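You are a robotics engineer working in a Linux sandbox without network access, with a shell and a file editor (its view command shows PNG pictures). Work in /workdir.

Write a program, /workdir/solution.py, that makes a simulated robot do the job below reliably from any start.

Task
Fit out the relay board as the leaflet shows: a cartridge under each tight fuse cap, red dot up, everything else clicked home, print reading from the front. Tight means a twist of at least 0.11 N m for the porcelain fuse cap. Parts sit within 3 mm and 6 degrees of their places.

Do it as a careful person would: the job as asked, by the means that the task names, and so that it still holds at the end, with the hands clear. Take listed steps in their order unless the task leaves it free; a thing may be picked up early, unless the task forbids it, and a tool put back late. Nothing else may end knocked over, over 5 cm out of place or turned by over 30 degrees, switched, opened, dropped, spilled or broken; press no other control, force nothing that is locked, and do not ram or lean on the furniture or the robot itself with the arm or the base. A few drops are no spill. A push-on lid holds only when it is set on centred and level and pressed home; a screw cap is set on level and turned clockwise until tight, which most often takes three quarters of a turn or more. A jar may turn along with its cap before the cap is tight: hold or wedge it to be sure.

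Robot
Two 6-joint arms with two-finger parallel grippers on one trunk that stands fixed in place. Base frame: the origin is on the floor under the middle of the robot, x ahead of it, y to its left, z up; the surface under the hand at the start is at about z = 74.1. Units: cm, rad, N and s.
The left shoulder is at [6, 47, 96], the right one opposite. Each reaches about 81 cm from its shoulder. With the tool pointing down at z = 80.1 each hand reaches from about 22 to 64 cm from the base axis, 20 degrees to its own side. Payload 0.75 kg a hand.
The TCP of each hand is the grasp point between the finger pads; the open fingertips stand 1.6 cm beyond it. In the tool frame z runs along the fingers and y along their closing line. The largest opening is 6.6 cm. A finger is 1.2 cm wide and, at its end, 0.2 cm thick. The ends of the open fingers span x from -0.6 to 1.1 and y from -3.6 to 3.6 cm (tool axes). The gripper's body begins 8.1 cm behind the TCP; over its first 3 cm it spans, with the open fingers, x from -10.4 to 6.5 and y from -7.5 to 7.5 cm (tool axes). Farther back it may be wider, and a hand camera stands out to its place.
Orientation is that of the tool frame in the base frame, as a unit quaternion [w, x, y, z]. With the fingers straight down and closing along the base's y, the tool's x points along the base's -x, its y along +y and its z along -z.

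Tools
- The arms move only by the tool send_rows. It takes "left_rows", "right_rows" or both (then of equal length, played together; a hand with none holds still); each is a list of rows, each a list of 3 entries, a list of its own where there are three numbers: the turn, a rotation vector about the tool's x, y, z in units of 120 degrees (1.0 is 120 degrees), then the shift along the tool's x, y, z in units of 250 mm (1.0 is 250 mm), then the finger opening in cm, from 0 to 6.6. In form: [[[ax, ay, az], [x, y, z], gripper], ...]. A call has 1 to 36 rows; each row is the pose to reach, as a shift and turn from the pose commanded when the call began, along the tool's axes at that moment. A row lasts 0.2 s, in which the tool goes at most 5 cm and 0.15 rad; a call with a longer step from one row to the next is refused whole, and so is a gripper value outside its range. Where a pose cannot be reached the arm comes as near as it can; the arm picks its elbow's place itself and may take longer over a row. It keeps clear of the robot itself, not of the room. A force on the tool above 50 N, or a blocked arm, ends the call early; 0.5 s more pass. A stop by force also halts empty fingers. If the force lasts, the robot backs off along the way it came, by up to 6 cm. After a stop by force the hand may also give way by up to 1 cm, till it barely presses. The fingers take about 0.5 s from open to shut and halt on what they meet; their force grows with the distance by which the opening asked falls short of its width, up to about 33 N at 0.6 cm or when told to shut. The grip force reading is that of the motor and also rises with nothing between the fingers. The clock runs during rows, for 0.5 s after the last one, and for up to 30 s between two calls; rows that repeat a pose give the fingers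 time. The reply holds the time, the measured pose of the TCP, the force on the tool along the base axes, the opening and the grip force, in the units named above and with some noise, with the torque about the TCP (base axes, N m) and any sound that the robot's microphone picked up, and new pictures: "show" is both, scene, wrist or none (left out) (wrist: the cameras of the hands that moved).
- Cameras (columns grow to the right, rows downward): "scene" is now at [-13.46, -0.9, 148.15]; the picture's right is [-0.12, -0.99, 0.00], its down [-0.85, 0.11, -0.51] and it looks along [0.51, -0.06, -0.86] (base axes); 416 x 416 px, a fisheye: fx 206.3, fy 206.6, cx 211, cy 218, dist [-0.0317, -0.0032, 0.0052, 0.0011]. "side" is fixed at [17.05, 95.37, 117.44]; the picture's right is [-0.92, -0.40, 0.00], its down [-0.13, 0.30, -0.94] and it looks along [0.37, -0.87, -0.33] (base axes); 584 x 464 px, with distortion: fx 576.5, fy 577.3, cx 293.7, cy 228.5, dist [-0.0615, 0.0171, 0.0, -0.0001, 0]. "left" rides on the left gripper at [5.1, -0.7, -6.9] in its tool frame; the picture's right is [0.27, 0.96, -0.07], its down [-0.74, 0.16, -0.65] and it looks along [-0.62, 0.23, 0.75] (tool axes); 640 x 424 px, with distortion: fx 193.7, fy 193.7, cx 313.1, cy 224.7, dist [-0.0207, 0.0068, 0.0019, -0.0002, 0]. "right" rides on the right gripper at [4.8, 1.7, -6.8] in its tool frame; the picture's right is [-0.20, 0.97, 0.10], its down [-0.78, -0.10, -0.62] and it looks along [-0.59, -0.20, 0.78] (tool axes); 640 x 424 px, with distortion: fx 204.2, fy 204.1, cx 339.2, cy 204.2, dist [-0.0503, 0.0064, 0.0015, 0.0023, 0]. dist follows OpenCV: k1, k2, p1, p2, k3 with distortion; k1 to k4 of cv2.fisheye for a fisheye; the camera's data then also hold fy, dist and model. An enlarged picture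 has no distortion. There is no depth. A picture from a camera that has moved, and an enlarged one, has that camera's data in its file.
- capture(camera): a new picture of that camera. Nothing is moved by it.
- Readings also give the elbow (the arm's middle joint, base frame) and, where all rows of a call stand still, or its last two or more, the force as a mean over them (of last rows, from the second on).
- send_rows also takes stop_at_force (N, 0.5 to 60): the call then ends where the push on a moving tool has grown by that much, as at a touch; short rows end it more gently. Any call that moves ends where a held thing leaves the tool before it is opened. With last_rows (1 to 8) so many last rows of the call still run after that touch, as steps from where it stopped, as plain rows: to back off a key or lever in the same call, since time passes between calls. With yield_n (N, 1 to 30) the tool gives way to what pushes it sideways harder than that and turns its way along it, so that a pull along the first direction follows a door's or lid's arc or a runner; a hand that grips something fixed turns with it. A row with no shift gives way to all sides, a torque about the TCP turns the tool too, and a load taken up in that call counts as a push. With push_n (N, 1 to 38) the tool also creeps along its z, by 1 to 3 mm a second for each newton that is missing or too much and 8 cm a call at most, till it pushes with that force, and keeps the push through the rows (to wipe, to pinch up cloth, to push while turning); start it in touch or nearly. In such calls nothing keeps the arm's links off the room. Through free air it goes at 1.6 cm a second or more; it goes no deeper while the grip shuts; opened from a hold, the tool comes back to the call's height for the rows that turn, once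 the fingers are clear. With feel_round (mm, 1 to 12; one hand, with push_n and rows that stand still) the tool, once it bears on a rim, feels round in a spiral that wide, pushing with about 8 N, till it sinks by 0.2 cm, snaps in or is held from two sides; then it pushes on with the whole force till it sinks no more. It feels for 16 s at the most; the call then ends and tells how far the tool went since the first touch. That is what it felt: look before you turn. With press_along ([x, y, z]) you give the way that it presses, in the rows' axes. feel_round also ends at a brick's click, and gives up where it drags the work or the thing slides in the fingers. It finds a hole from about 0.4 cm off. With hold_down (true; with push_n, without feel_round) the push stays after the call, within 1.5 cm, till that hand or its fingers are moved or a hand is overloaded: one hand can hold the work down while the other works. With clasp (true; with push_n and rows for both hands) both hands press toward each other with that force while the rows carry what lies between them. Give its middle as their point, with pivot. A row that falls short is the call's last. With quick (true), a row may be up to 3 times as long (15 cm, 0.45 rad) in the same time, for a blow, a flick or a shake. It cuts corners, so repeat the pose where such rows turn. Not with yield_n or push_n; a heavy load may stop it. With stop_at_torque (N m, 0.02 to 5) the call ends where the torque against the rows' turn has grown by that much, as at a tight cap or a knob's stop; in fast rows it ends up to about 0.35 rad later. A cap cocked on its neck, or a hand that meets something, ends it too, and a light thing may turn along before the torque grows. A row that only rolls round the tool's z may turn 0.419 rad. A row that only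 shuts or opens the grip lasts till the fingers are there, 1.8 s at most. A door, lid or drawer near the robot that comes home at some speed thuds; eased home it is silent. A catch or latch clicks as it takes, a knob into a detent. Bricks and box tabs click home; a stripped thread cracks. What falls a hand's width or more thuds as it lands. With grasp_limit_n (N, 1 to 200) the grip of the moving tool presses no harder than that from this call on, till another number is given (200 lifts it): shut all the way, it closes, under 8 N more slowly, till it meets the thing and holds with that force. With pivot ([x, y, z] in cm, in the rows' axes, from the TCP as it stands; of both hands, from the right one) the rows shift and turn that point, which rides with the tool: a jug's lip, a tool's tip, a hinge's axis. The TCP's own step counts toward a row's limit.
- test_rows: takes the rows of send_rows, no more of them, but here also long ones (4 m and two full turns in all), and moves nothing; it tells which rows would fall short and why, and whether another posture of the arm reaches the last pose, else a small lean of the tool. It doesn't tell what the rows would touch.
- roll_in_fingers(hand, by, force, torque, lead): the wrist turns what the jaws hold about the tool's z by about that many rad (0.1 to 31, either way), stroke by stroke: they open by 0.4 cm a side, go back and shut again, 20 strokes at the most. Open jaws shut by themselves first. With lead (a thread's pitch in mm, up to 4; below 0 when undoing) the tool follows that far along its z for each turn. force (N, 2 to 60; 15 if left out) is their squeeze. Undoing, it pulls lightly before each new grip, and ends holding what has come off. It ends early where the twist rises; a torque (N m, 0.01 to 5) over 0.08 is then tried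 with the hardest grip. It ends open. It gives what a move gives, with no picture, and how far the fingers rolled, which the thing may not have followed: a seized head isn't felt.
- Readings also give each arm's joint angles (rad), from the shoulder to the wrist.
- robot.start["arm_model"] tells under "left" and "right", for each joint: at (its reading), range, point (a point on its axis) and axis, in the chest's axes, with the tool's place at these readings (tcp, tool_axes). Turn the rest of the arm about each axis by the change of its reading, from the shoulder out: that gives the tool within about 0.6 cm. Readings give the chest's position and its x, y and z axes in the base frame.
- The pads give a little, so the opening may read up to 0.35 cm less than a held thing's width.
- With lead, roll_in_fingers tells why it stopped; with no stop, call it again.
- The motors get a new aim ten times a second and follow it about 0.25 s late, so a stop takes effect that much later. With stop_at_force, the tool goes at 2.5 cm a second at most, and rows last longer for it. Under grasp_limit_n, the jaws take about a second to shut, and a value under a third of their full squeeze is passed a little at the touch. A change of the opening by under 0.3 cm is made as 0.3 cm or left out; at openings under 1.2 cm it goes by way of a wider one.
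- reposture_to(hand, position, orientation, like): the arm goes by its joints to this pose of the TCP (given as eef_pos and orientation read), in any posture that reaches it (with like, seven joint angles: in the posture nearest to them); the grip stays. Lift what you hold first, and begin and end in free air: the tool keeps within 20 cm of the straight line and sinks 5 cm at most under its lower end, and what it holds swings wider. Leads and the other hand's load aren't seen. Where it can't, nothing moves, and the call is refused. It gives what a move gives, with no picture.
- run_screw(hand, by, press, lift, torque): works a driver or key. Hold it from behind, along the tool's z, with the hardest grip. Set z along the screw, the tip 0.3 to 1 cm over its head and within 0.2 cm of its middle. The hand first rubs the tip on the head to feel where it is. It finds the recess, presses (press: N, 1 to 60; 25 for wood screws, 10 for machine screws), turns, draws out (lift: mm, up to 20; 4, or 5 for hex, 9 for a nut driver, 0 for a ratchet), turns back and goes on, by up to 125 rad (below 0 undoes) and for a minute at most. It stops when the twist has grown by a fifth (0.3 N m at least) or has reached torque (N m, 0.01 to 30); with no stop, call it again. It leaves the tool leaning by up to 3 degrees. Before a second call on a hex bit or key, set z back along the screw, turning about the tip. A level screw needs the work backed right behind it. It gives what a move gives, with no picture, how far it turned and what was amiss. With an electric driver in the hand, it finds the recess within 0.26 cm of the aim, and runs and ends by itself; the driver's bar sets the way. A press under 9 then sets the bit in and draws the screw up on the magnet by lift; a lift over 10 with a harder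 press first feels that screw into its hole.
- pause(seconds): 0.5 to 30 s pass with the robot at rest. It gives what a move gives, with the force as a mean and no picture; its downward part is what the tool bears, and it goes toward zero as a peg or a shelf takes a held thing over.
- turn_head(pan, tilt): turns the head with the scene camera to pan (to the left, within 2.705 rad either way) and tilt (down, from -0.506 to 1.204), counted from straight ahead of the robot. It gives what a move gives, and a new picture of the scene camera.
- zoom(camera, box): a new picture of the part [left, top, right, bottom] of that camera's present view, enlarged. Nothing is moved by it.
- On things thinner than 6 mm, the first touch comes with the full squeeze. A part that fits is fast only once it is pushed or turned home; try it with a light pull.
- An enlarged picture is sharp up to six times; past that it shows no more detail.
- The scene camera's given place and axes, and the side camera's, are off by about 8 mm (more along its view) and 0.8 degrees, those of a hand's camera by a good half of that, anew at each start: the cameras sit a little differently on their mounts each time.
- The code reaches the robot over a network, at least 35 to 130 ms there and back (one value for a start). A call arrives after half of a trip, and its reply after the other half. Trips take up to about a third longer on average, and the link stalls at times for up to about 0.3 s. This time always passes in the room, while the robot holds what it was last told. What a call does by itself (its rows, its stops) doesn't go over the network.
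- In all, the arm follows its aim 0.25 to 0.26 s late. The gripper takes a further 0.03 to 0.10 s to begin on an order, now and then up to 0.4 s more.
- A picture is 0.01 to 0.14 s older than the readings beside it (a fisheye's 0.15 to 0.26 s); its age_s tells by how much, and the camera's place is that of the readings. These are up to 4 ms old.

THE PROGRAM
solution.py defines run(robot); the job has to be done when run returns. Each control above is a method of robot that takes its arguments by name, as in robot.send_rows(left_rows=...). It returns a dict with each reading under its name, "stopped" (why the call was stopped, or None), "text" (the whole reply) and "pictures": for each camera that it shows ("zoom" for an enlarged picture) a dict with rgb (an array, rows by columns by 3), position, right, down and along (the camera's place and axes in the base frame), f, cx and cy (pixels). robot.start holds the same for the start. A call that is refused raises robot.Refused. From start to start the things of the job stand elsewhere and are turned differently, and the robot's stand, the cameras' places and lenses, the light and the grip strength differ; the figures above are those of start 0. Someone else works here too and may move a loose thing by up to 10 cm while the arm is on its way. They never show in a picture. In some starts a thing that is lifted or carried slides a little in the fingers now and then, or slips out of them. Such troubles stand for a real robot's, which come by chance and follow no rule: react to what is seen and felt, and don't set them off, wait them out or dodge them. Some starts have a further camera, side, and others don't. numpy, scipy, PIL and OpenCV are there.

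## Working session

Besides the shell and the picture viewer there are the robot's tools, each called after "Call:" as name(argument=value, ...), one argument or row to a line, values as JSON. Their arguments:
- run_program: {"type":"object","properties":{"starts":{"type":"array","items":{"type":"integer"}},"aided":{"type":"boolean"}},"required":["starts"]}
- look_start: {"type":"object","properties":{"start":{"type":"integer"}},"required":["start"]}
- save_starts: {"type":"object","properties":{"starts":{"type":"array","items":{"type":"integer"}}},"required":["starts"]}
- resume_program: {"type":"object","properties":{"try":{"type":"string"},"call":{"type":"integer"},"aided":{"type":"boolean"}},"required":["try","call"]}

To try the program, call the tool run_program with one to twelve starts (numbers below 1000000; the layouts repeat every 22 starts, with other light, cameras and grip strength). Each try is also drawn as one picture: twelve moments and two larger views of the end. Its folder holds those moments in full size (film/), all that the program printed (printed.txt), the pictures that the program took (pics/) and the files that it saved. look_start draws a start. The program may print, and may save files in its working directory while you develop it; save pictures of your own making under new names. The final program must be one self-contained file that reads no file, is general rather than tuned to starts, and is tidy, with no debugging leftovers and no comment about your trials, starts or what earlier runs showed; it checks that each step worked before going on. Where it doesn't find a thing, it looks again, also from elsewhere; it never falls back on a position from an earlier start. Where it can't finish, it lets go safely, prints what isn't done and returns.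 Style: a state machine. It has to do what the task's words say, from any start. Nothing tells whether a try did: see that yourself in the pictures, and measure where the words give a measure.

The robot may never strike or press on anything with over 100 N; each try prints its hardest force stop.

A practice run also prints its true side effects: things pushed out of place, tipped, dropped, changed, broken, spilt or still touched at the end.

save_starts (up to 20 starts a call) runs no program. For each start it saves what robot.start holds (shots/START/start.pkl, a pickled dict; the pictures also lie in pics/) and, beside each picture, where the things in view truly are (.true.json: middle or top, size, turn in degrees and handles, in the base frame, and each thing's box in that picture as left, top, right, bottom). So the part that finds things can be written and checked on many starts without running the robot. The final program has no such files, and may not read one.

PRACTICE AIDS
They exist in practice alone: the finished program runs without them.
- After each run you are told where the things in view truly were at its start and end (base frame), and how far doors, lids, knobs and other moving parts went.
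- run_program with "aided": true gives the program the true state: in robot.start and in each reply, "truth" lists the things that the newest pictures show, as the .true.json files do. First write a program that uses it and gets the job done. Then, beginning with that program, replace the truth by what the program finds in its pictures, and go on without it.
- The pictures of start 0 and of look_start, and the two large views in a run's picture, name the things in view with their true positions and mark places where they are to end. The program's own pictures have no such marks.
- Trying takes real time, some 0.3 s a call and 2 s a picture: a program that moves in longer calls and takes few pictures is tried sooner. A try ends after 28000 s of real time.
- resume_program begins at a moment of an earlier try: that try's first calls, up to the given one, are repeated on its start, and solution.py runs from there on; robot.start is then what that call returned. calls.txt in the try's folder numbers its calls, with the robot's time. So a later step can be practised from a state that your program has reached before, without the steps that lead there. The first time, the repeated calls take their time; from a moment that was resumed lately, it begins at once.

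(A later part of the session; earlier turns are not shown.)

```bash
cd /workdir && for s in 1 2 3 4 5 6 9 12; do echo == $s; grep -B2 "VERDICT" runs/017_start$s/log.txt | grep -E "verify|VERDICT" | paste - - | awk '{$2="";$3="";$4="";$5="";print}' | cut -c1-120 | grep -E "BAD|cover|cartr|cap" | head -14; done
```

```text
== 1
#80     fuse cartridge ok [ 0.17 0.06 2.71 0.08 0.03 -0.01] 0.72 True
#107     fuse cartridge ok [ 0.03 0.14 2.78 -0.05 -0.03 -0. ] 0.79 True
#143     fuse cartridge ok [-0.18 -0.19 2.65 0.19 0.07 0. ] 0.85 True
#233     fuse cap ok [-0.1 0.11 -0.65 -0.23 -0.12 -0.01] 0.57 True
#323     fuse cap ok [-0.03 0.02 -0.67 -0.13 0.05 0.03] 0.39 True
#394     fuse cap BAD [-0.17 0.07 -0.04 -0.03 -0.23 -0. ] 0.27 True
#418     fuse cap ok [-0.02 0.16 -3.43 -0.26 0.08 -0.01] 0.34 True
#816     duct cover BAD [-0.03 0.04 0.22 -0.01 0.03 -0.05] 0.21 True
#891     duct cover BAD [ 0.02 0.33 8.69 -0.07 -0.04 -0.02] 0.29 False
== 2
#86     fuse cartridge BAD [-0.02 -0.11 -1.67 0.12 -0.02 -0. ] 0.14 True
#128     fuse cartridge BAD [ 0.07 0.06 0.47 -0.17 0.06 0. ] 0.13 True
#1163     fuse cartridge BAD [-0.13 0.28 -1.88 -0.24 -0.12 0.01] 0.18 True
#1211     fuse cartridge BAD [-0.14 0.18 -2.41 -0.15 -0.16 0. ] 0.17 True
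#1246     fuse cartridge BAD [-0.17 0.14 -2.97 -0.09 -0.2 0. ] 0.16 True
#1276     fuse cartridge BAD [-0.06 -0.01 -2.58 -0.01 -0.09 -0. ] 0.20 True
#1304     fuse cartridge BAD [-0.15 0.08 -2.96 -0.05 -0.18 -0. ] 0.18 True
#1347     fuse cartridge BAD [-0.11 0.07 -1.94 -0.04 -0.1 0.01] 0.21 True
#1381     fuse cartridge BAD [-0.11 -0.08 -2.9 0.08 -0.14 -0.01] 0.18 True
#1392     fuse cartridge BAD [-0.12 0.25 -1.51 -0.24 -0.1 0.01] 0.19 True
#1418     fuse cartridge BAD [-0.04 -0.22 -4.63 0.2 -0.15 -0. ] 0.27 True
#1679     fuse cartridge BAD [ 0.02 -0.25 -0.6 0.23 -0. -0.01] 0.12 True
#1719     fuse cartridge BAD [-0.09 -0.16 -1.98 0.18 -0.11 0.01] 0.17 True
#1733     fuse cartridge BAD [-0.24 -0.11 -2.34 0.1 -0.24 0.01] 0.22 True
== 3
#83     fuse cartridge BAD [ 0. -0.14 -0.92 0.11 0.03 -0. ] 0.20 True
#1260     fuse cartridge BAD [-0.09 0.21 -2.25 -0.12 -0.09 -0. ] 0.18 True
#1299     fuse cartridge BAD [-0.06 0.07 -2.43 -0.02 -0.05 -0. ] 0.17 True
#1326     fuse cartridge BAD [-0.09 0.04 -1.94 -0.08 -0.1 -0. ] 0.16 True
#1368     fuse cartridge BAD [-0.03 0.06 -2.33 -0.09 -0.05 0. ] 0.16 True
#1405     fuse cartridge BAD [-0.1 0.02 -2.19 -0.03 -0.11 0.01] 0.17 True
#1440     fuse cartridge BAD [-0.1 -0.01 -2.09 -0.06 -0.11 -0. ] 0.16 True
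#1474     fuse cartridge BAD [-0.01 -0.31 -2.31 0.3 -0.02 0.01] 0.17 True
#1505     fuse cartridge BAD [ 0.03 -0.21 -1.32 0.12 0.01 -0. ] 0.15 True
#1549     fuse cartridge BAD [-0.02 -0.11 -1.33 0.06 -0.01 -0. ] 0.15 True
#1585     fuse cartridge BAD [ 0.01 -0.06 -1.48 0.12 0.02 0. ] 0.14 True
#1624     fuse cartridge BAD [-0.02 -0.12 -1.61 0.15 -0. -0.01] 0.16 True
#1662     fuse cartridge BAD [-0.01 -0.12 -1.92 0.13 -0.01 0. ] 0.13 True
#1707     fuse cartridge BAD [ 0.05 -0.19 -0.3 0.15 0.06 -0. ] 0.17 True
== 4
#80     fuse cartridge ok [ 0.03 -0.13 1.41 0.11 0.03 0.01] 0.82 True
#114     fuse cartridge ok [-0. 0.07 1.35 -0.03 0.18 0.02] 0.86 True
#147     fuse cartridge ok [ 0.37 0.09 2.19 0.03 0.18 -0.01] 0.90 True
#255     fuse cap ok [-0.1 0.3 -0.6 -0.26 -0.14 -0.06] 0.59 True
#378     fuse cap ok [ 0.07 0.23 -0.37 -0.27 -0.02 0.02] 0.56 True
#474     fuse cap ok [ 0. 0.14 -0.12 -0.03 -0.04 -0.01] 0.37 True
#951     duct cover BAD [ 0.01 0.07 -0.08 -0.01 -0.04 -0.03] 0.28 True
== 5
#75     fuse cartridge ok [0.09 0.02 0.83 0.02 0.12 0.01] 0.84 True
#110     fuse cartridge ok [-0.23 0.37 -3.18 -0.64 -0.55 0. ] 0.56 True
#146     fuse cartridge ok [0.21 0.1 0.84 0.05 0.19 0.01] 0.87 True
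#253     fuse cap ok [-0.17 0.21 -0.94 -0.14 -0.17 0.01] 0.60 True
#380     fuse cap ok [-0.03 0.16 -0.39 -0.26 -0.02 0.03] 0.63 True
#515     fuse cap ok [-0.05 0.18 -0.55 -0.12 -0.08 0.01] 0.42 True
#847     duct cover ok [-0.03 0.14 -0.12 -0.04 0.05 0.06] 0.33 True
#875     duct cover BAD [-0.01 -0.02 -0.07 0. 0.01 -0.03] 0.27 True
== 6
#86     fuse cartridge ok [ 0.04 -0.01 -0.29 0.28 0.11 -0.01] 0.76 True
#130     fuse cartridge ok [-0.07 -0.02 -0.3 0.78 -0.55 0.01] 0.74 True
#187     fuse cartridge ok [ 0.11 0.2 0.2 -0.32 0.12 0.01] 0.79 True
#322     fuse cap ok [-0.14 0.03 -1.05 -0.17 -0.03 0.01] 0.63 True
#457     fuse cap ok [-0.09 -0.01 -0.14 0.04 0.01 0. ] 0.45 True
== 9
#88     fuse cartridge ok [ 0.12 -0.08 0.03 -0.06 0. 0. ] 0.88 True
#124     fuse cartridge ok [ 0.25 -0.18 0.97 0.24 0.12 -0.02] 0.82 True
#157     fuse cartridge ok [ 0.1 -0.31 -0.17 0.86 -0.4 0.01] 0.69 True
#280     fuse cap ok [-0.09 -0.11 -0.1 0.05 -0.06 -0.03] 0.53 True
#386     fuse cap ok [-0.06 0.2 -0.19 -0.29 -0.13 0.02] 0.59 True
== 12
#88     fuse cartridge ok [-0.16 0.04 0.81 0.18 -0.09 0.02] 0.87 True
#119     fuse cartridge ok [-0.06 0.02 1.5 0.04 0.06 -0.01] 0.78 True
#158     fuse cartridge ok [ 0.43 0.16 2.55 0.35 -0.06 0.01] 0.80 True
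#272     fuse cap ok [-0.16 0.13 -0.25 -0.24 -0.18 -0. ] 0.59 True
#366     fuse cap ok [-0.04 0.19 -0.07 -0.24 -0.25 0. ] 0.48 True
#480     fuse cap ok [-0.06 0.09 -0.35 -0.09 -0.05 -0. ] 0.43 True
```

```bash
cd /workdir && cat > tmp/v1.py <<'E'
import sys;sys.path.insert(0,'dev')
from lib import *
S=module('h');ims=[]
for a in sys.argv[2:]:
    run,n=a.split(':');run=run if '_' in run else '017_start'+run
    d=[d for d in snaps(run,S) if d.n>=int(n) and hasattr(d,'view')][0];b=bench_of(d,S);v=d.get();v.name=f'{a} #{d.n}'
    p=b.parts[d.cur];P=p.place if d.hold is None else d.tool@d.hold
    ims.append(overlay(S,v,[(p.kind.shape,P)],1,[(S.fingers_shape(d.width),d.tool),*b.scene(p)]));print(a,d.scale,v.size)
mont(ims,int(sys.argv[1]))
E
python tmp/v1.py 2 2:89 3:86 1:819 1:397; grep -n "^#\|hold\|seen" runs/017_start2/log.txt | sed -n 5,22p
```

```text
2:89 0.9352205317135073 [640 422]
3:86 0.9515343587248987 [640 422]
1:819 1.0567727111510903 [640 422]
1:397 1.0567727111510903 [640 422]
9:#52 t85 r192 choose
10:#52 t85 r195 inspect fuse cartridge fit left cost 0.19 tilt 25 [44.29 28.07]
11:  seen 1.76 [0.6 1.0 0.0 -0.0 0.0 -0.0]
12:#54 t120 r208 take
13:#60 t128 r212 carry
14:  hold [0.2 -0.3 -0.1 -0.1 -0.1 0.1] 0.63 0.66 [ 0.2  -0.   -0.06 -0.09 -0.16 -0.1 ] w 1.82 1.96
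15:#62 t133 r216 align
17:  hold [-0.1 0.3 -0.1 -0.1 -0.1 0.0] 0.71 0.71 [ 0.04 -0.02  0.07 -0.03 -0.19 -0.05] w 1.82 1.96
19:#79 t146 r226 insert
21:#84 t152 r230 fasten
22:#84 t152 r230 release
23:#86 t155 r232 verify
26:#89 t157 r234 choose
27:#89 t157 r234 inspect fuse cartridge fit left cost 0.31 tilt 25 [58.41 10.18]
28:  seen 1.12 [-5.0 -1.6 -0.0 -0.0 -0.0 -0.0]
29:#91 t159 r236 take
30:#95 t165 r239 carry
31:  hold [5.4 0.1 -6.1 0.3 -0.1 -0.0] 0.19 0.68 [ 5.5   0.41 -5.87  0.32 -0.12 -0.05] w 1.82 1.96
```

View /workdir/tmp/m.png

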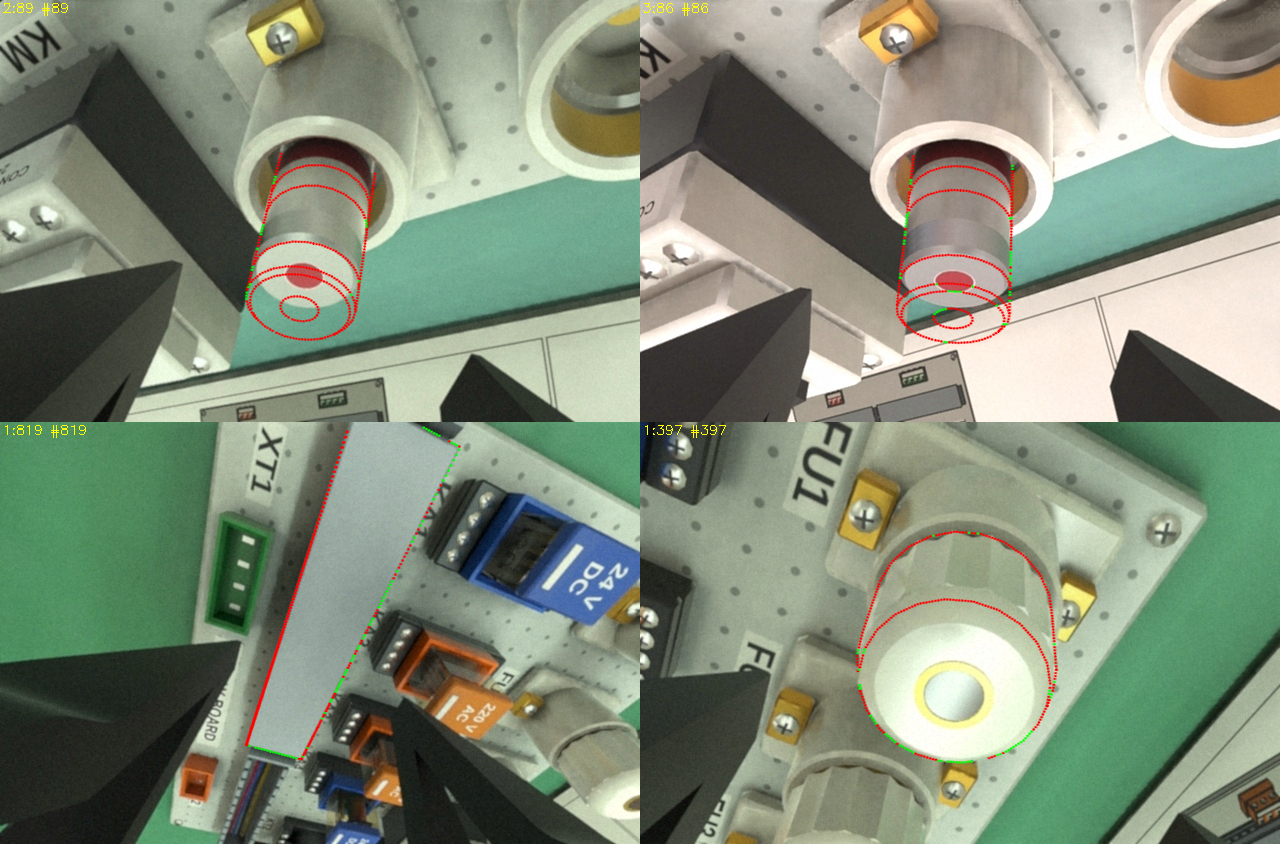

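```bash
cd /workdir && for d in runs/01[3-7]*; do [ -f $d/log.txt ] || continue; echo "== $d takes $(grep -c ' take$' $d/log.txt) carries $(grep -c ' carry$' $d/log.txt)"; grep -n -E "SETBACK|thud" $d/log.txt | grep -v "was missed" | cut -c1-160 | head -4; python - $d <<'E'
import sys,re
cur='';k=0
for l in open(sys.argv[1]+'/log.txt'):
    if l.startswith('#'):
        st=l.split()[0]+' '+l.split()[3]
        if 'inspect' in l: cur=' '.join(l.split('cost')[0].split()[4:])+l[l.index('['):].strip()
    m=re.match(r'  hold \[(.*?)\] (\S+) (\S+)',l)
    if m:
        v=[float(x) for x in m.group(1).split()]
        if max(map(abs,v))>2.0 and k<4: k+=1;print('   ',st,cur,l.strip()[:60])
    m=re.match(r'  seen (\S+) \[(.*?)\]',l)
    if m:
        v=[float(x) for x in m.group(2).split()]
        if (max(map(abs,v[:2]))>8 or float(m.group(1))<1.0) and k<6: k+=1;print('   ',st,cur,l.strip()[:60])
E
done
```

```text
== runs/013_start0 takes 15 carries 15
    #454 carry blue relay fit left[34.56 32.75] hold [-0.1 0.9 -0.1 2.2 1.1 0.2] 0.82 w 1.99 2.10
    #644 align duct cover fit left[27.  0.] hold [0.6 0.1 3.7 -0.2 4.0 -0.5] 0.58 w 3.04 3.10
    #803 carry orange terminal block fit left[42.73 24.53] hold [0.3 2.8 1.6 4.9 0.2 -0.5] 0.57 w 2.95 3.05
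    #806 align orange terminal block fit left[42.73 24.53] hold [-1.0 2.2 1.5 2.9 1.6 -0.7] 0.51 w 2.95 3.05
== runs/014_start0 takes 8 carries 8
== runs/016_start0 takes 0 carries 0
== runs/017_start1 takes 24 carries 23
    #819 inspect duct cover fit left[42.66 17.29] seen 0.74 [-0.7 -2.3 -0.0 -0.0 0.0 -3.5]
    #894 inspect duct cover fit left[42.69 17.29] seen 0.95 [5.8 2.8 -0.0 -0.0 0.0 -0.1]
== runs/017_start12 takes 39 carries 9
    #900 carry timer fit right[33.08 -5.96] hold [0.2 -1.3 -2.6 -1.1 -0.1 0.1] 0.23 0.64 [ 0.   -1.54 -2
== runs/017_start2 takes 43 carries 61
646:SETBACK stopped in row 3 (left hand): the force on the tool passed its limit at 50 N (the readings are from after the stop); the commanded pose is now the m
    #95 carry fuse cartridge fit left[58.41 10.18] hold [5.4 0.1 -6.1 0.3 -0.1 -0.0] 0.19 0.68 [ 5.5   0.41 -5.
    #131 inspect fuse cartridge fit left[58.42 10.19] seen 0.99 [-8.7 -2.9 -0.0 -0.0 -0.0 -0.0]
    #285 align fuse cartridge fit left[ 27. -12.] hold [-1.4 -0.3 0.4 -0.2 2.1 -0.0] 0.51 0.68 [-1.16 -0.21  0
    #830 align fuse cartridge fit left[ 27. -12.] hold [-2.1 -0.0 0.1 -0.1 2.5 0.0] 0.48 0.73 [-1.37 -0.16  0.
== runs/017_start3 takes 38 carries 38
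    #781 align fuse cartridge fit left[ 27. -12.] hold [-2.5 0.1 0.1 0.0 1.7 -0.0] 0.41 0.71 [-2.14 -0.04  0.2
    #1279 carry fuse cartridge fit left[59.36 15.87] hold [5.3 0.4 -5.5 0.6 -0.3 0.0] 0.24 0.64 [ 5.49  0.27 -5.2
    #1312 carry fuse cartridge fit left[59.35 15.86] hold [5.0 0.6 -4.6 0.7 -1.5 0.0] 0.27 0.61 [ 4.85  1.13 -4.3
    #1337 carry fuse cartridge fit left[59.35 15.85] hold [5.3 0.1 -6.1 0.3 0.1 -0.0] 0.22 0.64 [ 5.51  0.17 -5.8
    #1926 inspect contact block fit left[27. -6.] seen 0.02 [7.6 -18.2 0.0 -0.0 -0.0 -105.0]
    #1940 inspect contact block fit left[27.09 -5.73] seen 0.02 [2.3 -19.7 -0.0 0.0 0.0 -105.0]
== runs/017_start4 takes 18 carries 19
    #280 carry fuse cap fit left[60.64 28.78] hold [-1.7 0.2 -6.6 -0.0 7.5 -0.0] 0.13 0.48 [-1.7   0.22 -6
    #758 inspect duct cover stage right[ 65.75 -20.99] seen 0.68 [-10.7 11.3 0.0 -0.0 0.0 -84.6]
    #772 inspect duct cover stage right[ 65.45 -21.3 ] seen 0.68 [-6.7 16.7 0.0 -0.0 0.0 -88.1]
    #785 inspect duct cover stage right[ 65.45 -21.3 ] seen 0.68 [-7.5 16.4 0.0 -0.0 0.0 -85.3]
    #798 inspect duct cover stage right[ 65.46 -21.3 ] seen 0.69 [-6.7 16.6 0.0 -0.0 0.0 -88.1]
    #811 inspect duct cover stage right[ 65.45 -21.3 ] seen 0.69 [-7.9 16.3 0.0 -0.0 0.0 -84.9]
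== runs/017_start5 takes 20 carries 20
    #542 inspect contact block fit left[27.  6.] seen 0.45 [-15.4 12.6 0.0 -0.0 0.0 167.3]
    #878 inspect duct cover fit left[44.07 -2.  ] seen 0.86 [-3.8 0.2 -0.0 0.0 -0.0 0.1]
== runs/017_start6 takes 16 carries 22
    #603 inspect contact block fit left[27.  0.] seen 0.01 [-7.8 -18.3 0.0 -0.0 -0.0 -120.0]
    #618 inspect contact block fit left[27.04 -0.  ] seen 0.01 [-14.1 -13.2 0.0 0.0 -0.0 60.0]
    #631 inspect contact block fit left[27.04 -0.  ] seen 0.01 [-11.8 -15.0 0.0 -0.0 -0.0 -120.0]
    #644 inspect contact block fit left[27.03 -0.  ] seen 0.01 [-9.9 -16.6 0.0 0.0 0.0 60.0]
    #657 inspect contact block fit left[27.04 -0.  ] seen 0.01 [-7.4 -18.5 0.0 0.0 0.0 -120.0]
    #670 inspect contact block fit left[27.04 -0.  ] seen 0.01 [-7.4 -18.3 0.0 0.0 -0.0 -120.0]
== runs/017_start9 takes 39 carries 9
    #412 inspect fuse cap fit left[27.  6.] seen 0.05 [8.5 -17.3 0.0 0.0 0.0 0.0]
```

```bash
cd /workdir && python tmp/v1.py 2 4:759 5:543 6:604 3:1927; sed -n '/^#542/,+8p' runs/017_start5/log.txt | cut -c1-150;  grep -E "^#(758|603|1926) .*inspect" runs/017_start[346]/log.txt
```

```text
4:759 1.0111278852659165 [640 422]
5:543 1.0260187367231224 [640 422]
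6:604 1.0558285542616952 [640 422]
3:1927 0.9515343587248987 [640 422]
#542 t983 r874 choose
#542 t983 r874 inspect contact block fit left cost 2.67 tilt 50 [27.  6.]
  seen 0.45 [-15.4 12.6 0.0 -0.0 0.0 167.3]
#545 t997 r881 survey
 missing []
#556 t1004 r899 choose
#556 t1004 r900 inspect contact block stage left cost 5.87 tilt 10 [32.6  9.2]
  seen 1.49 [0.3 0.1 -0.0 -0.0 0.0 -0.3]
#559 t1023 r908 take
runs/017_start3/log.txt:#1926 t2573 r2059 inspect contact block fit left cost 2.38 tilt 45 [27. -6.]
runs/017_start4/log.txt:#758 t1317 r1122 inspect duct cover stage right cost 8.56 tilt 40 [ 65.75 -20.99]
runs/017_start6/log.txt:#603 t892 r875 inspect contact block fit left cost 2.66 tilt 50 [27.  0.]
```

View /workdir/tmp/m.png

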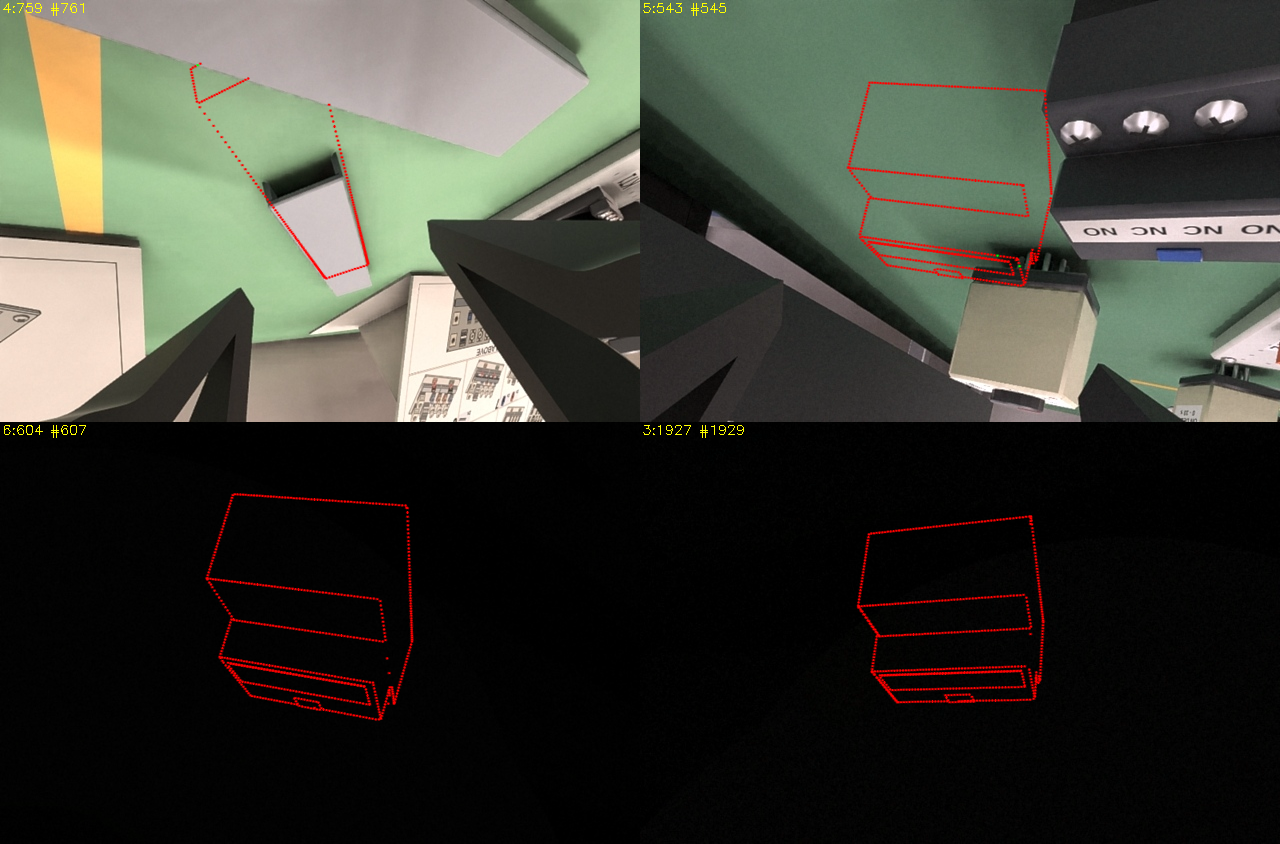

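```bash
cd /workdir && cat > tmp/v2.py <<'E'
"""v2.py cols RUN:N:x,y ... survey tile with overlays"""
import sys;sys.path.insert(0,'dev')
from lib import *
S=module('h');ims=[]
for a in sys.argv[2:]:
    run,n,xy=a.split(':');run=run if '_' in run else '017_start'+run
    d=[d for d in snaps(run,S) if d.n>=int(n) and hasattr(d,'tiles')][0];b=bench_of(d,S);V=d.get();P=np.r_[eval(xy),b.table]
    v=S.best_view(V,P);v.name=f'{a} #{d.n}'
    ims.append(overlay(S,v,b.things(),1.5));print(a,d.scale,v.size,[(p.kind.name,p.place[:2,3].round(1).tolist(),round(S.yaw_of(p.place)*57.3)) for p in b.parts if np.linalg.norm(p.place[:3,3]-P)<12])
mont(ims,int(sys.argv[1]))
E
python tmp/v2.py 2 4:0:65,-21 4:762:65,-21 6:0:68,26 6:940:45,-20; python - <<'E'
import sys;sys.path.insert(0,'/workdir/dev')
from lib import *
print([(t['name'],t['centre'],t.get('yaw_deg',t.get('turn'))) for t in truth0(4) if 'duct' in t['name']])
E
```

```text
4:0:65,-21 1.0111278852659165 [416 416] [('duct cover', [59.1, -23.5], 99), ('duct cover', [65.7, -21.0], 50)]
4:762:65,-21 1.0111278852659165 [416 416] [('duct cover', [59.1, -23.5], 99), ('duct cover', [65.5, -21.3], 51)]
6:0:68,26 1.0558285542616952 [416 416] [('fuse cap', [70.6, 35.3], 0)]
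6:940:45,-20 1.0558285542616952 [416 416] []
[('duct cover', [58.3, -23.9, 74.0], None)]
```

View /workdir/tmp/m.png

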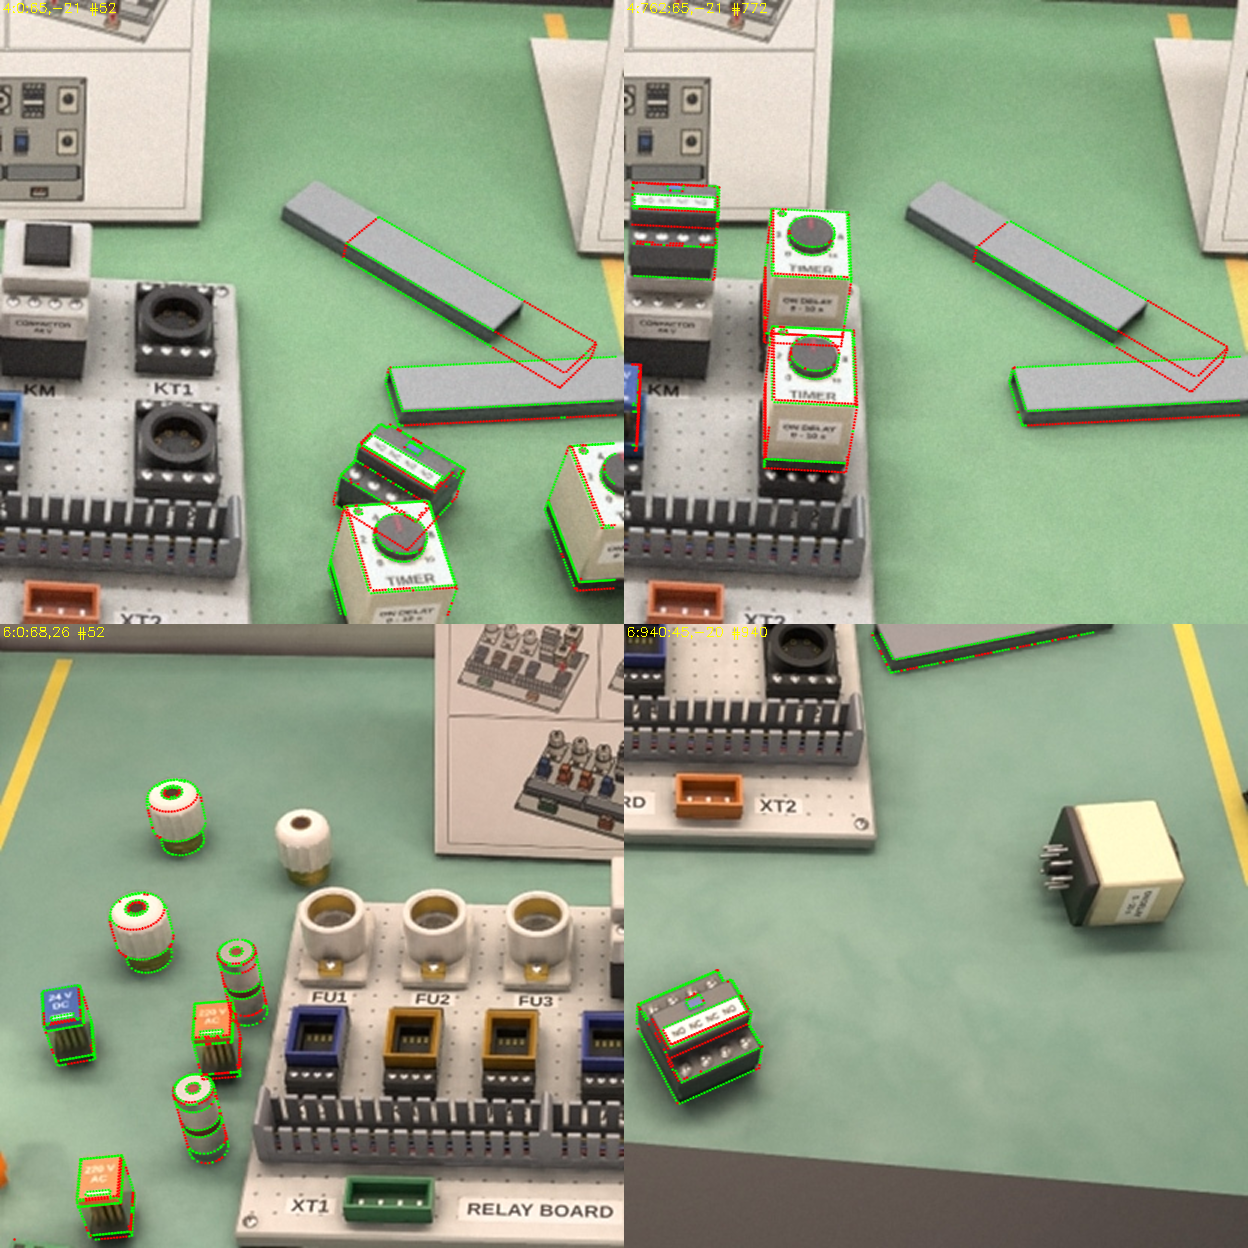

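```bash
cd /workdir
cat > tmp/v3.py <<'E'
"""table-plane mosaic of a survey"""
import sys;sys.path.insert(0,'dev')
from lib import *
S=module('h');ims=[]
for a in sys.argv[2:]:
    run,n=a.split(':');run=run if '_' in run else '017_start'+run
    d=[d for d in snaps(run,S) if d.n>=int(n) and hasattr(d,'tiles')][0];b=bench_of(d,S);V=d.get()
    X,Y=np.meshgrid(np.arange(95,15,-.2),np.arange(68,-56,-.2),indexing='ij');P=np.stack([X,Y,X*0+b.table],-1)
    px=np.array([v.pixels(P) for v in V]);k=np.abs(px/416-.5).max(-1);im=np.zeros(X.shape+(3,),np.uint8)
    for i,v in enumerate(V): m=(k.argmin(0)==i)&(k[i]<.5);im[m]=S.sample(v.rgb,px[i])[m]
    q=S.apply(b.board,[(-23,17,0),(23,17,0)]);q=np.c_[(68-q[:,1])*5,(95-q[:,0])*5].astype(int);cv2.line(im,tuple(q[0].tolist()),tuple(q[1].tolist()),(255,0,0))
    cv2.putText(im,a+' %.2f'%b.scale,(2,392),0,0.45,(255,255,0),1);ims.append(im)
mont(ims,int(sys.argv[1]))
E
python tmp/v3.py 2 1:0 2:0 3:0 4:0 5:0 6:0 9:0 12:0
```

```text
(no output)
```

View /workdir/tmp/m.png

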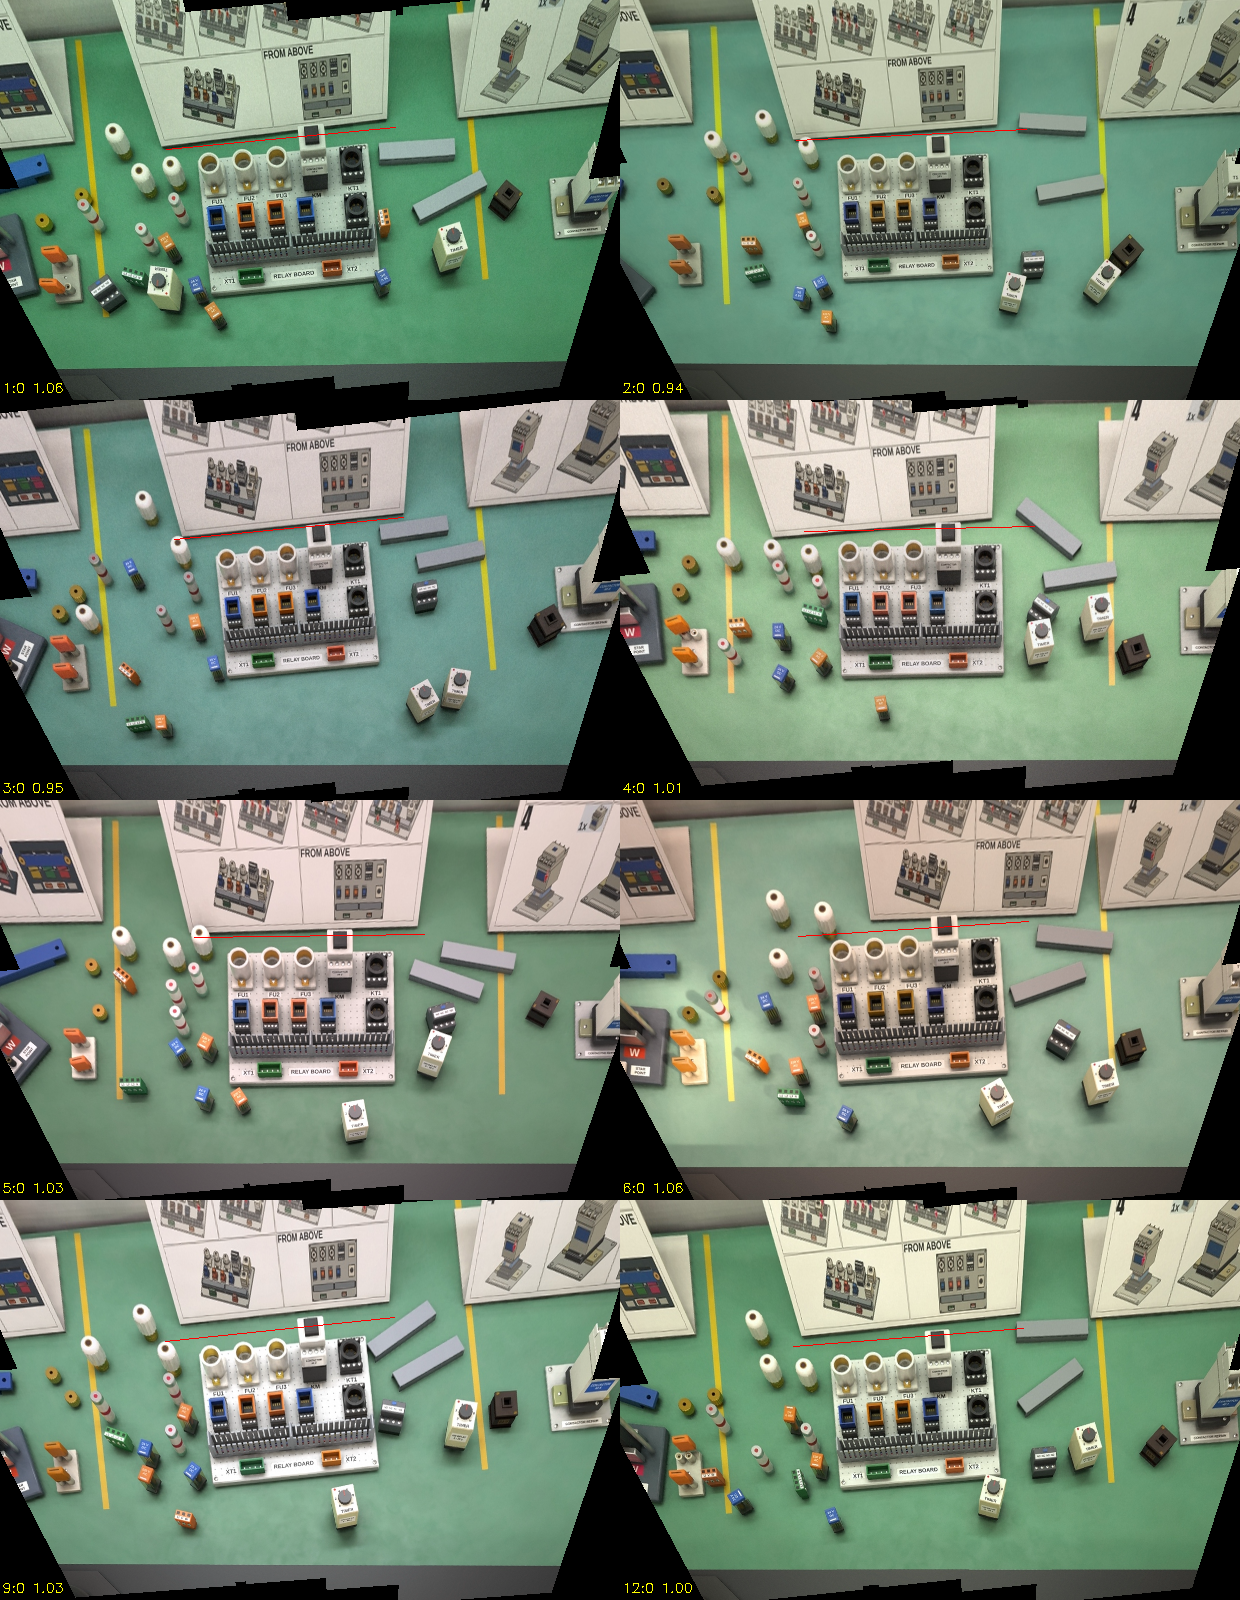

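```bash
cd /workdir && cat > dev/ed.py <<'E'
"""tiny patch helper: ed(file, old, new)"""
def ed(f,old,new):
    import glob
    f=glob.glob(f'/workdir/src/{f}_*.py')[0] if len(f)==1 else f
    s=open(f).read();assert s.count(old)==1,(f,s.count(old),old[:60]);open(f,'w').write(s.replace(old,new))
def edfun(f,name,new):
    """replace a whole def (or class) by name"""
    import glob,ast
    f=glob.glob(f'/workdir/src/{f}_*.py')[0] if len(f)==1 else f
    s=open(f).read();n=[x for x in ast.walk(ast.parse(s)) if getattr(x,'name',None)==name and isinstance(x,(ast.FunctionDef,ast.ClassDef))];assert len(n)==1,(name,len(n))
    L=s.split('\n');a=min([n[0].lineno]+[d.lineno for d in n[0].decorator_list]);L[a-1:n[0].end_lineno]=new.strip('\n').split('\n');open(f,'w').write('\n'.join(L))
E
cp -r src tmp/src017; python - <<'E'
import sys;sys.path.insert(0,'dev')
from ed import *
edfun('c','leaflet_shape','''
def leaflet_shape():
    """The leaflet on its stand, leaning back."""
    shape = Shape()
    width, height, lean = 43.0, 29.0, 0.42
    shape.loft([rect(width, 0.3, z) + [0, lean * z, 0] for z in (0, height)], WHITE)
    for z in np.arange(0, height, 3):
        shape.solid((-width / 2, lean * z, z), (width / 2, lean * height, z + 3))
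    return shape


def trunk_shape():
    shape = Shape()
    shape.box(39, 140, 0, 83.3, BLACK)
    return shape
''')
ed('c','LEAFLET = leaflet_shape().finish()\n','TRUNK = trunk_shape().finish(), np.eye(4)\n')
ed('f','''        self.board = pose((51, 5, 75.3), (0, 0, -np.pi / 2))
''','''        self.board, self.leaflet = pose((51, 5, 75.3), (0, 0, -np.pi / 2)), shift(y=19, z=-PLATE_HEIGHT)
''')
ed('f','''        self.scale, self.board_shape = scale, board_shape().finish(scale)
''','''        self.scale = scale
        self.board_shape, self.leaflet_shape = board_shape().finish(scale), leaflet_shape().finish(scale)
''')
ed('f','''    def sight_fingers(self''','''    def find_leaflet(self, view):
        """Measures where the leaflet stands behind the board."""
        _, place = locate(view, self.leaflet_shape, self.board @ self.leaflet, 12, [0], self.scene(), 2)[0]
        place, _ = fit_edges([view], self.leaflet_shape, place, place, spread((1, 1, 0.01), (0.1, 0.1, 2)), self.scene())
        self.leaflet = inv(self.board) @ place

    def sight_fingers(self''')
edfun('f','obstacles','''
    def obstacles(self, without=None):
        return Obstacles([TRUNK, (self.leaflet_shape, self.board @ self.leaflet), *self.scene(without)], self.table)
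''')
ed('dev/dbg.py',"'kinds parts board_shape'","'kinds parts board_shape leaflet_shape'")
E
ls runs/017_start1/pics | head -8; ls runs/017_start1/pics | wc -l
cat > tmp/l1.py <<'E'
import sys;sys.path.insert(0,'dev')
from lib import *
S=module('h');ims=[]
for s in(1,2,3,4,5,6,9,12):
    fs=sorted(glob.glob(f'runs/017_start{s}/pics/*.png'),key=lambda f:int(os.path.basename(f).split('_')[0]))
    c=load([f for f in fs if 'scene' in f and 'zoom' not in f][-1]);z=load([f for f in fs if 'zoom' in f][0]);b=S.Bench();ok=b.find_board(S.View.of(z))
    K=np.array([[c['f'],0,c['cx']-.5],[0,c['fy'],c['cy']-.5],[0,0,1]]);I=np.array([[500,0,400],[0,500,400],[0,0,1.]])
    v=S.View(cv2.remap(c['rgb'],*cv2.fisheye.initUndistortRectifyMap(K,c['dist'].astype(float),np.eye(3),I,(800,600),cv2.CV_32FC1),cv2.INTER_CUBIC),500,(400,400),S.camera_pose(c))
    v=v.towards(S.apply(b.board@b.leaflet,(0,0,8)),6,35);b.find_leaflet(v);print(s,ok,b.scale,S.to_vector(b.leaflet))
    ims.append(overlay(S,v,[(b.leaflet_shape,b.board@b.leaflet)],1,b.scene())[20:320])
mont(ims,3)
E
python tmp/l1.py
```

```text
000_left.json
000_left.png
000_right.json
000_right.png
000_scene.json
000_scene.png
000_side.json
000_side.png
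678
1 True 1.0416428306087646 [-1.43 17.29 -1.2   0.   -0.   -0.03]
2 True 0.9349122209661229 [-3.32 18.11 -1.2  -0.    0.    0.01]
3 True 0.94926228527085 [ 2.34 17.65 -1.2   0.   -0.    0.01]
4 True 1.0088457310795447 [-7.68 16.88 -1.2   0.   -0.    0.03]
5 True 1.0116929828472678 [ 6.81 19.59 -1.2  -0.    0.   -0.01]
6 True 1.0662125672265972 [ 9.7  18.98 -1.2  -0.   -0.   -0.04]
9 True 1.044515709226048 [-0.07 20.5  -1.2  -0.   -0.    0.01]
12 True 0.980578980668631 [ 0.41 19.59 -1.2  -0.   -0.   -0.  ]
```

View /workdir/tmp/m.png

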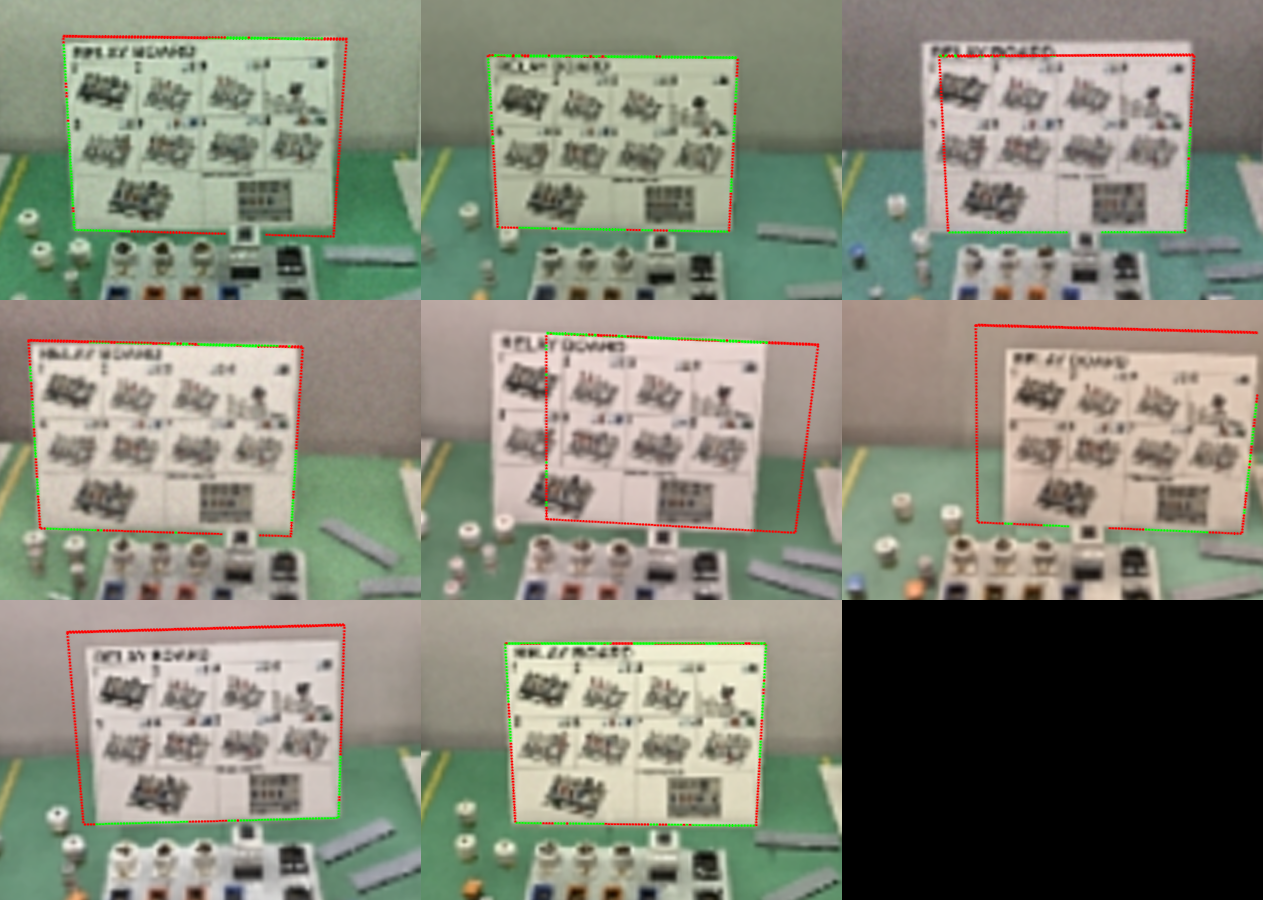

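```bash
cd /workdir && cp tmp/src017/f_bench.py src/ && python - <<'E'
import sys;sys.path.insert(0,'dev')
from ed import *
edfun('c','leaflet_shape','''
def block(width, depth, height):
    shape = Shape()
    shape.box(width, depth, 0, height, BLACK)
    return shape.finish()
''')
s=open('src/c_models.py').read();a=s.index('def trunk_shape');b=s.index('TRUNK =');open('src/c_models.py','w').write(s[:a]+s[b:])
ed('c','trunk_shape().finish()','block(39, 140, 83.3)')
ed('dev/dbg.py',"'kinds parts board_shape leaflet_shape'","'kinds parts board_shape'")
ed('d','''def camera_pose(picture):''','''    def off_mat(self):
        """Which pixels have another hue than the mat."""
        hue, mat = (np.diff(np.log(rgb + 12)) for rgb in (self.rgb, self.mat_colour))
        return norm(hue - mat, axis=2) > 0.5 * norm(mat)


def from_above(views, table, density=4):
    """Joins pictures from one viewpoint into one that is square to the table."""
    camera = pose(views[0].camera[:3, 3], (np.pi, 0, 0))
    grid = np.stack(np.meshgrid(np.arange(20, 88, 1 / density), np.arange(64, -52, -1 / density), table), -1)[:, :, 0]
    rgb, least = np.full(grid.shape, best_view(views, grid.mean((0, 1))).mat_colour), np.full(grid.shape[:2], 0.5)
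    for view in views:
        pixels = view.pixels(grid)
        outward = np.abs(pixels / view.size - 0.5).max(-1)
        rgb[outward < least] = sample(cv2.GaussianBlur(view.rgb, (0, 0), 1.2), pixels)[outward < least]
        least = np.minimum(least, outward)
    return View(rgb, density * (camera[2, 3] - table), (camera[:2, 3] - grid[0, 0, :2]) * [density, -density], camera)


def best_view(views, point):
    return min(views, key=lambda view: np.abs(view.pixels(point) / view.size - 0.5).max())


def camera_pose(picture):''')
s=open('src/d_vision.py').read().replace('np.float32)\n\n\n    def off_mat','np.float32)\n\n    def off_mat');open('src/d_vision.py','w').write(s)
ed('f','''def best_view(views, point):
    return min(views, key=lambda view: np.abs(view.pixels(point) / view.size - 0.5).max())


''','')
ed('f','''        self.resize(1.0)
''','''        self.first_map, self.clutter = None, []
        self.resize(1.0)
''')
edfun('f','obstacles','''
    def map_clutter(self, view):
        """Puts blocks where anything else stands on the mat. What reaches far back is a leaflet, which leans."""
        self.first_map = self.first_map or view
        known = covered(view, [(self.board_shape, self.board), *(part.thing for part in self.parts if not part.seat)])
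        foreign = (view.off_mat() & self.first_map.off_mat() & ~known).astype(np.float32)
        foreign = cv2.morphologyEx(foreign, cv2.MORPH_OPEN, cv2.getStructuringElement(cv2.MORPH_ELLIPSE, (11, 11)))
        x, y, z = view.camera[:3, 3]
        distances, self.clutter = np.arange(36, 120, 0.25), []
        for bearing in np.arange(-50, 54, 1.4) * DEG:
            ray = pose((x, y, self.table), (0, 0, bearing))
            taken = sample(foreign, view.pixels(apply(ray, np.outer(distances, (1, 0, 0))))[None])[0] > 0.5
            for near, far in distances[np.diff(np.r_[False, taken[:-1], False])].reshape(-1, 2):
                if far == distances[-1] and apply(ray, (near, 0, 0))[0] > self.board[0, 3] + 10:
                    self.clutter.append((block(4, 2, 30), ray @ shift(near) @ turn(y=20 * DEG) @ shift(2)))
                elif far - near > 2.2:
                    depth, height = 0.6 * (far - near), min(0.6 * (z - self.table) * (1 - near / far), 6)
                    self.clutter.append((block(depth, 1.6, height), ray @ shift(near + depth / 2)))

    def obstacles(self, without=None):
        return Obstacles([TRUNK, *self.clutter, *self.scene(without)], self.table)
''')
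ed('f','''class Obstacles:''','''def covered(view, things):
    """The pixels on and closely around some things."""
    return cv2.dilate((Drawing(view, [TRUNK, *things]).owner >= 0).astype(np.uint8), np.ones((5, 5))) > 0


class Obstacles:''')
ed('f','''            return self.obstacles().clearance(core) > 0''','''            return Obstacles(self.scene(), self.table).clearance(core) > 0''')
E
cat > tmp/c1.py <<'E'
import sys;sys.path.insert(0,'dev')
from lib import *
S=module('h');ims=[]
for a in sys.argv[2:]:
    run=a if '_' in a else '017_start'+a
    d=[d for d in snaps(run,S) if hasattr(d,'tiles')][0];b=bench_of(d,S);V=d.get();b.first_map=None
    t=time.time();v=S.from_above(V,b.table);b.map_clutter(v);print(a,len(b.clutter),'%.2f'%(time.time()-t))
    im=v.rgb.astype(np.uint8).copy();im[~v.off_mat()]//=2
    for sh,P in b.clutter:
        q=S.apply(P,sh.points[:4]);q[:,2]=b.table;cv2.polylines(im,[v.pixels(q).round().astype(np.int32)],True,(255,0,0) if sh.high[2]>10 else (255,0,255))
    ims.append(np.rot90(im))
mont(ims,int(sys.argv[1]))
E
python tmp/c1.py 3 1 2 3 4 5 6 9 12
```

```text
1 101 0.14
2 84 0.13
3 91 0.13
4 105 0.13
5 102 0.13
6 113 0.13
9 97 0.13
12 102 0.13
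```

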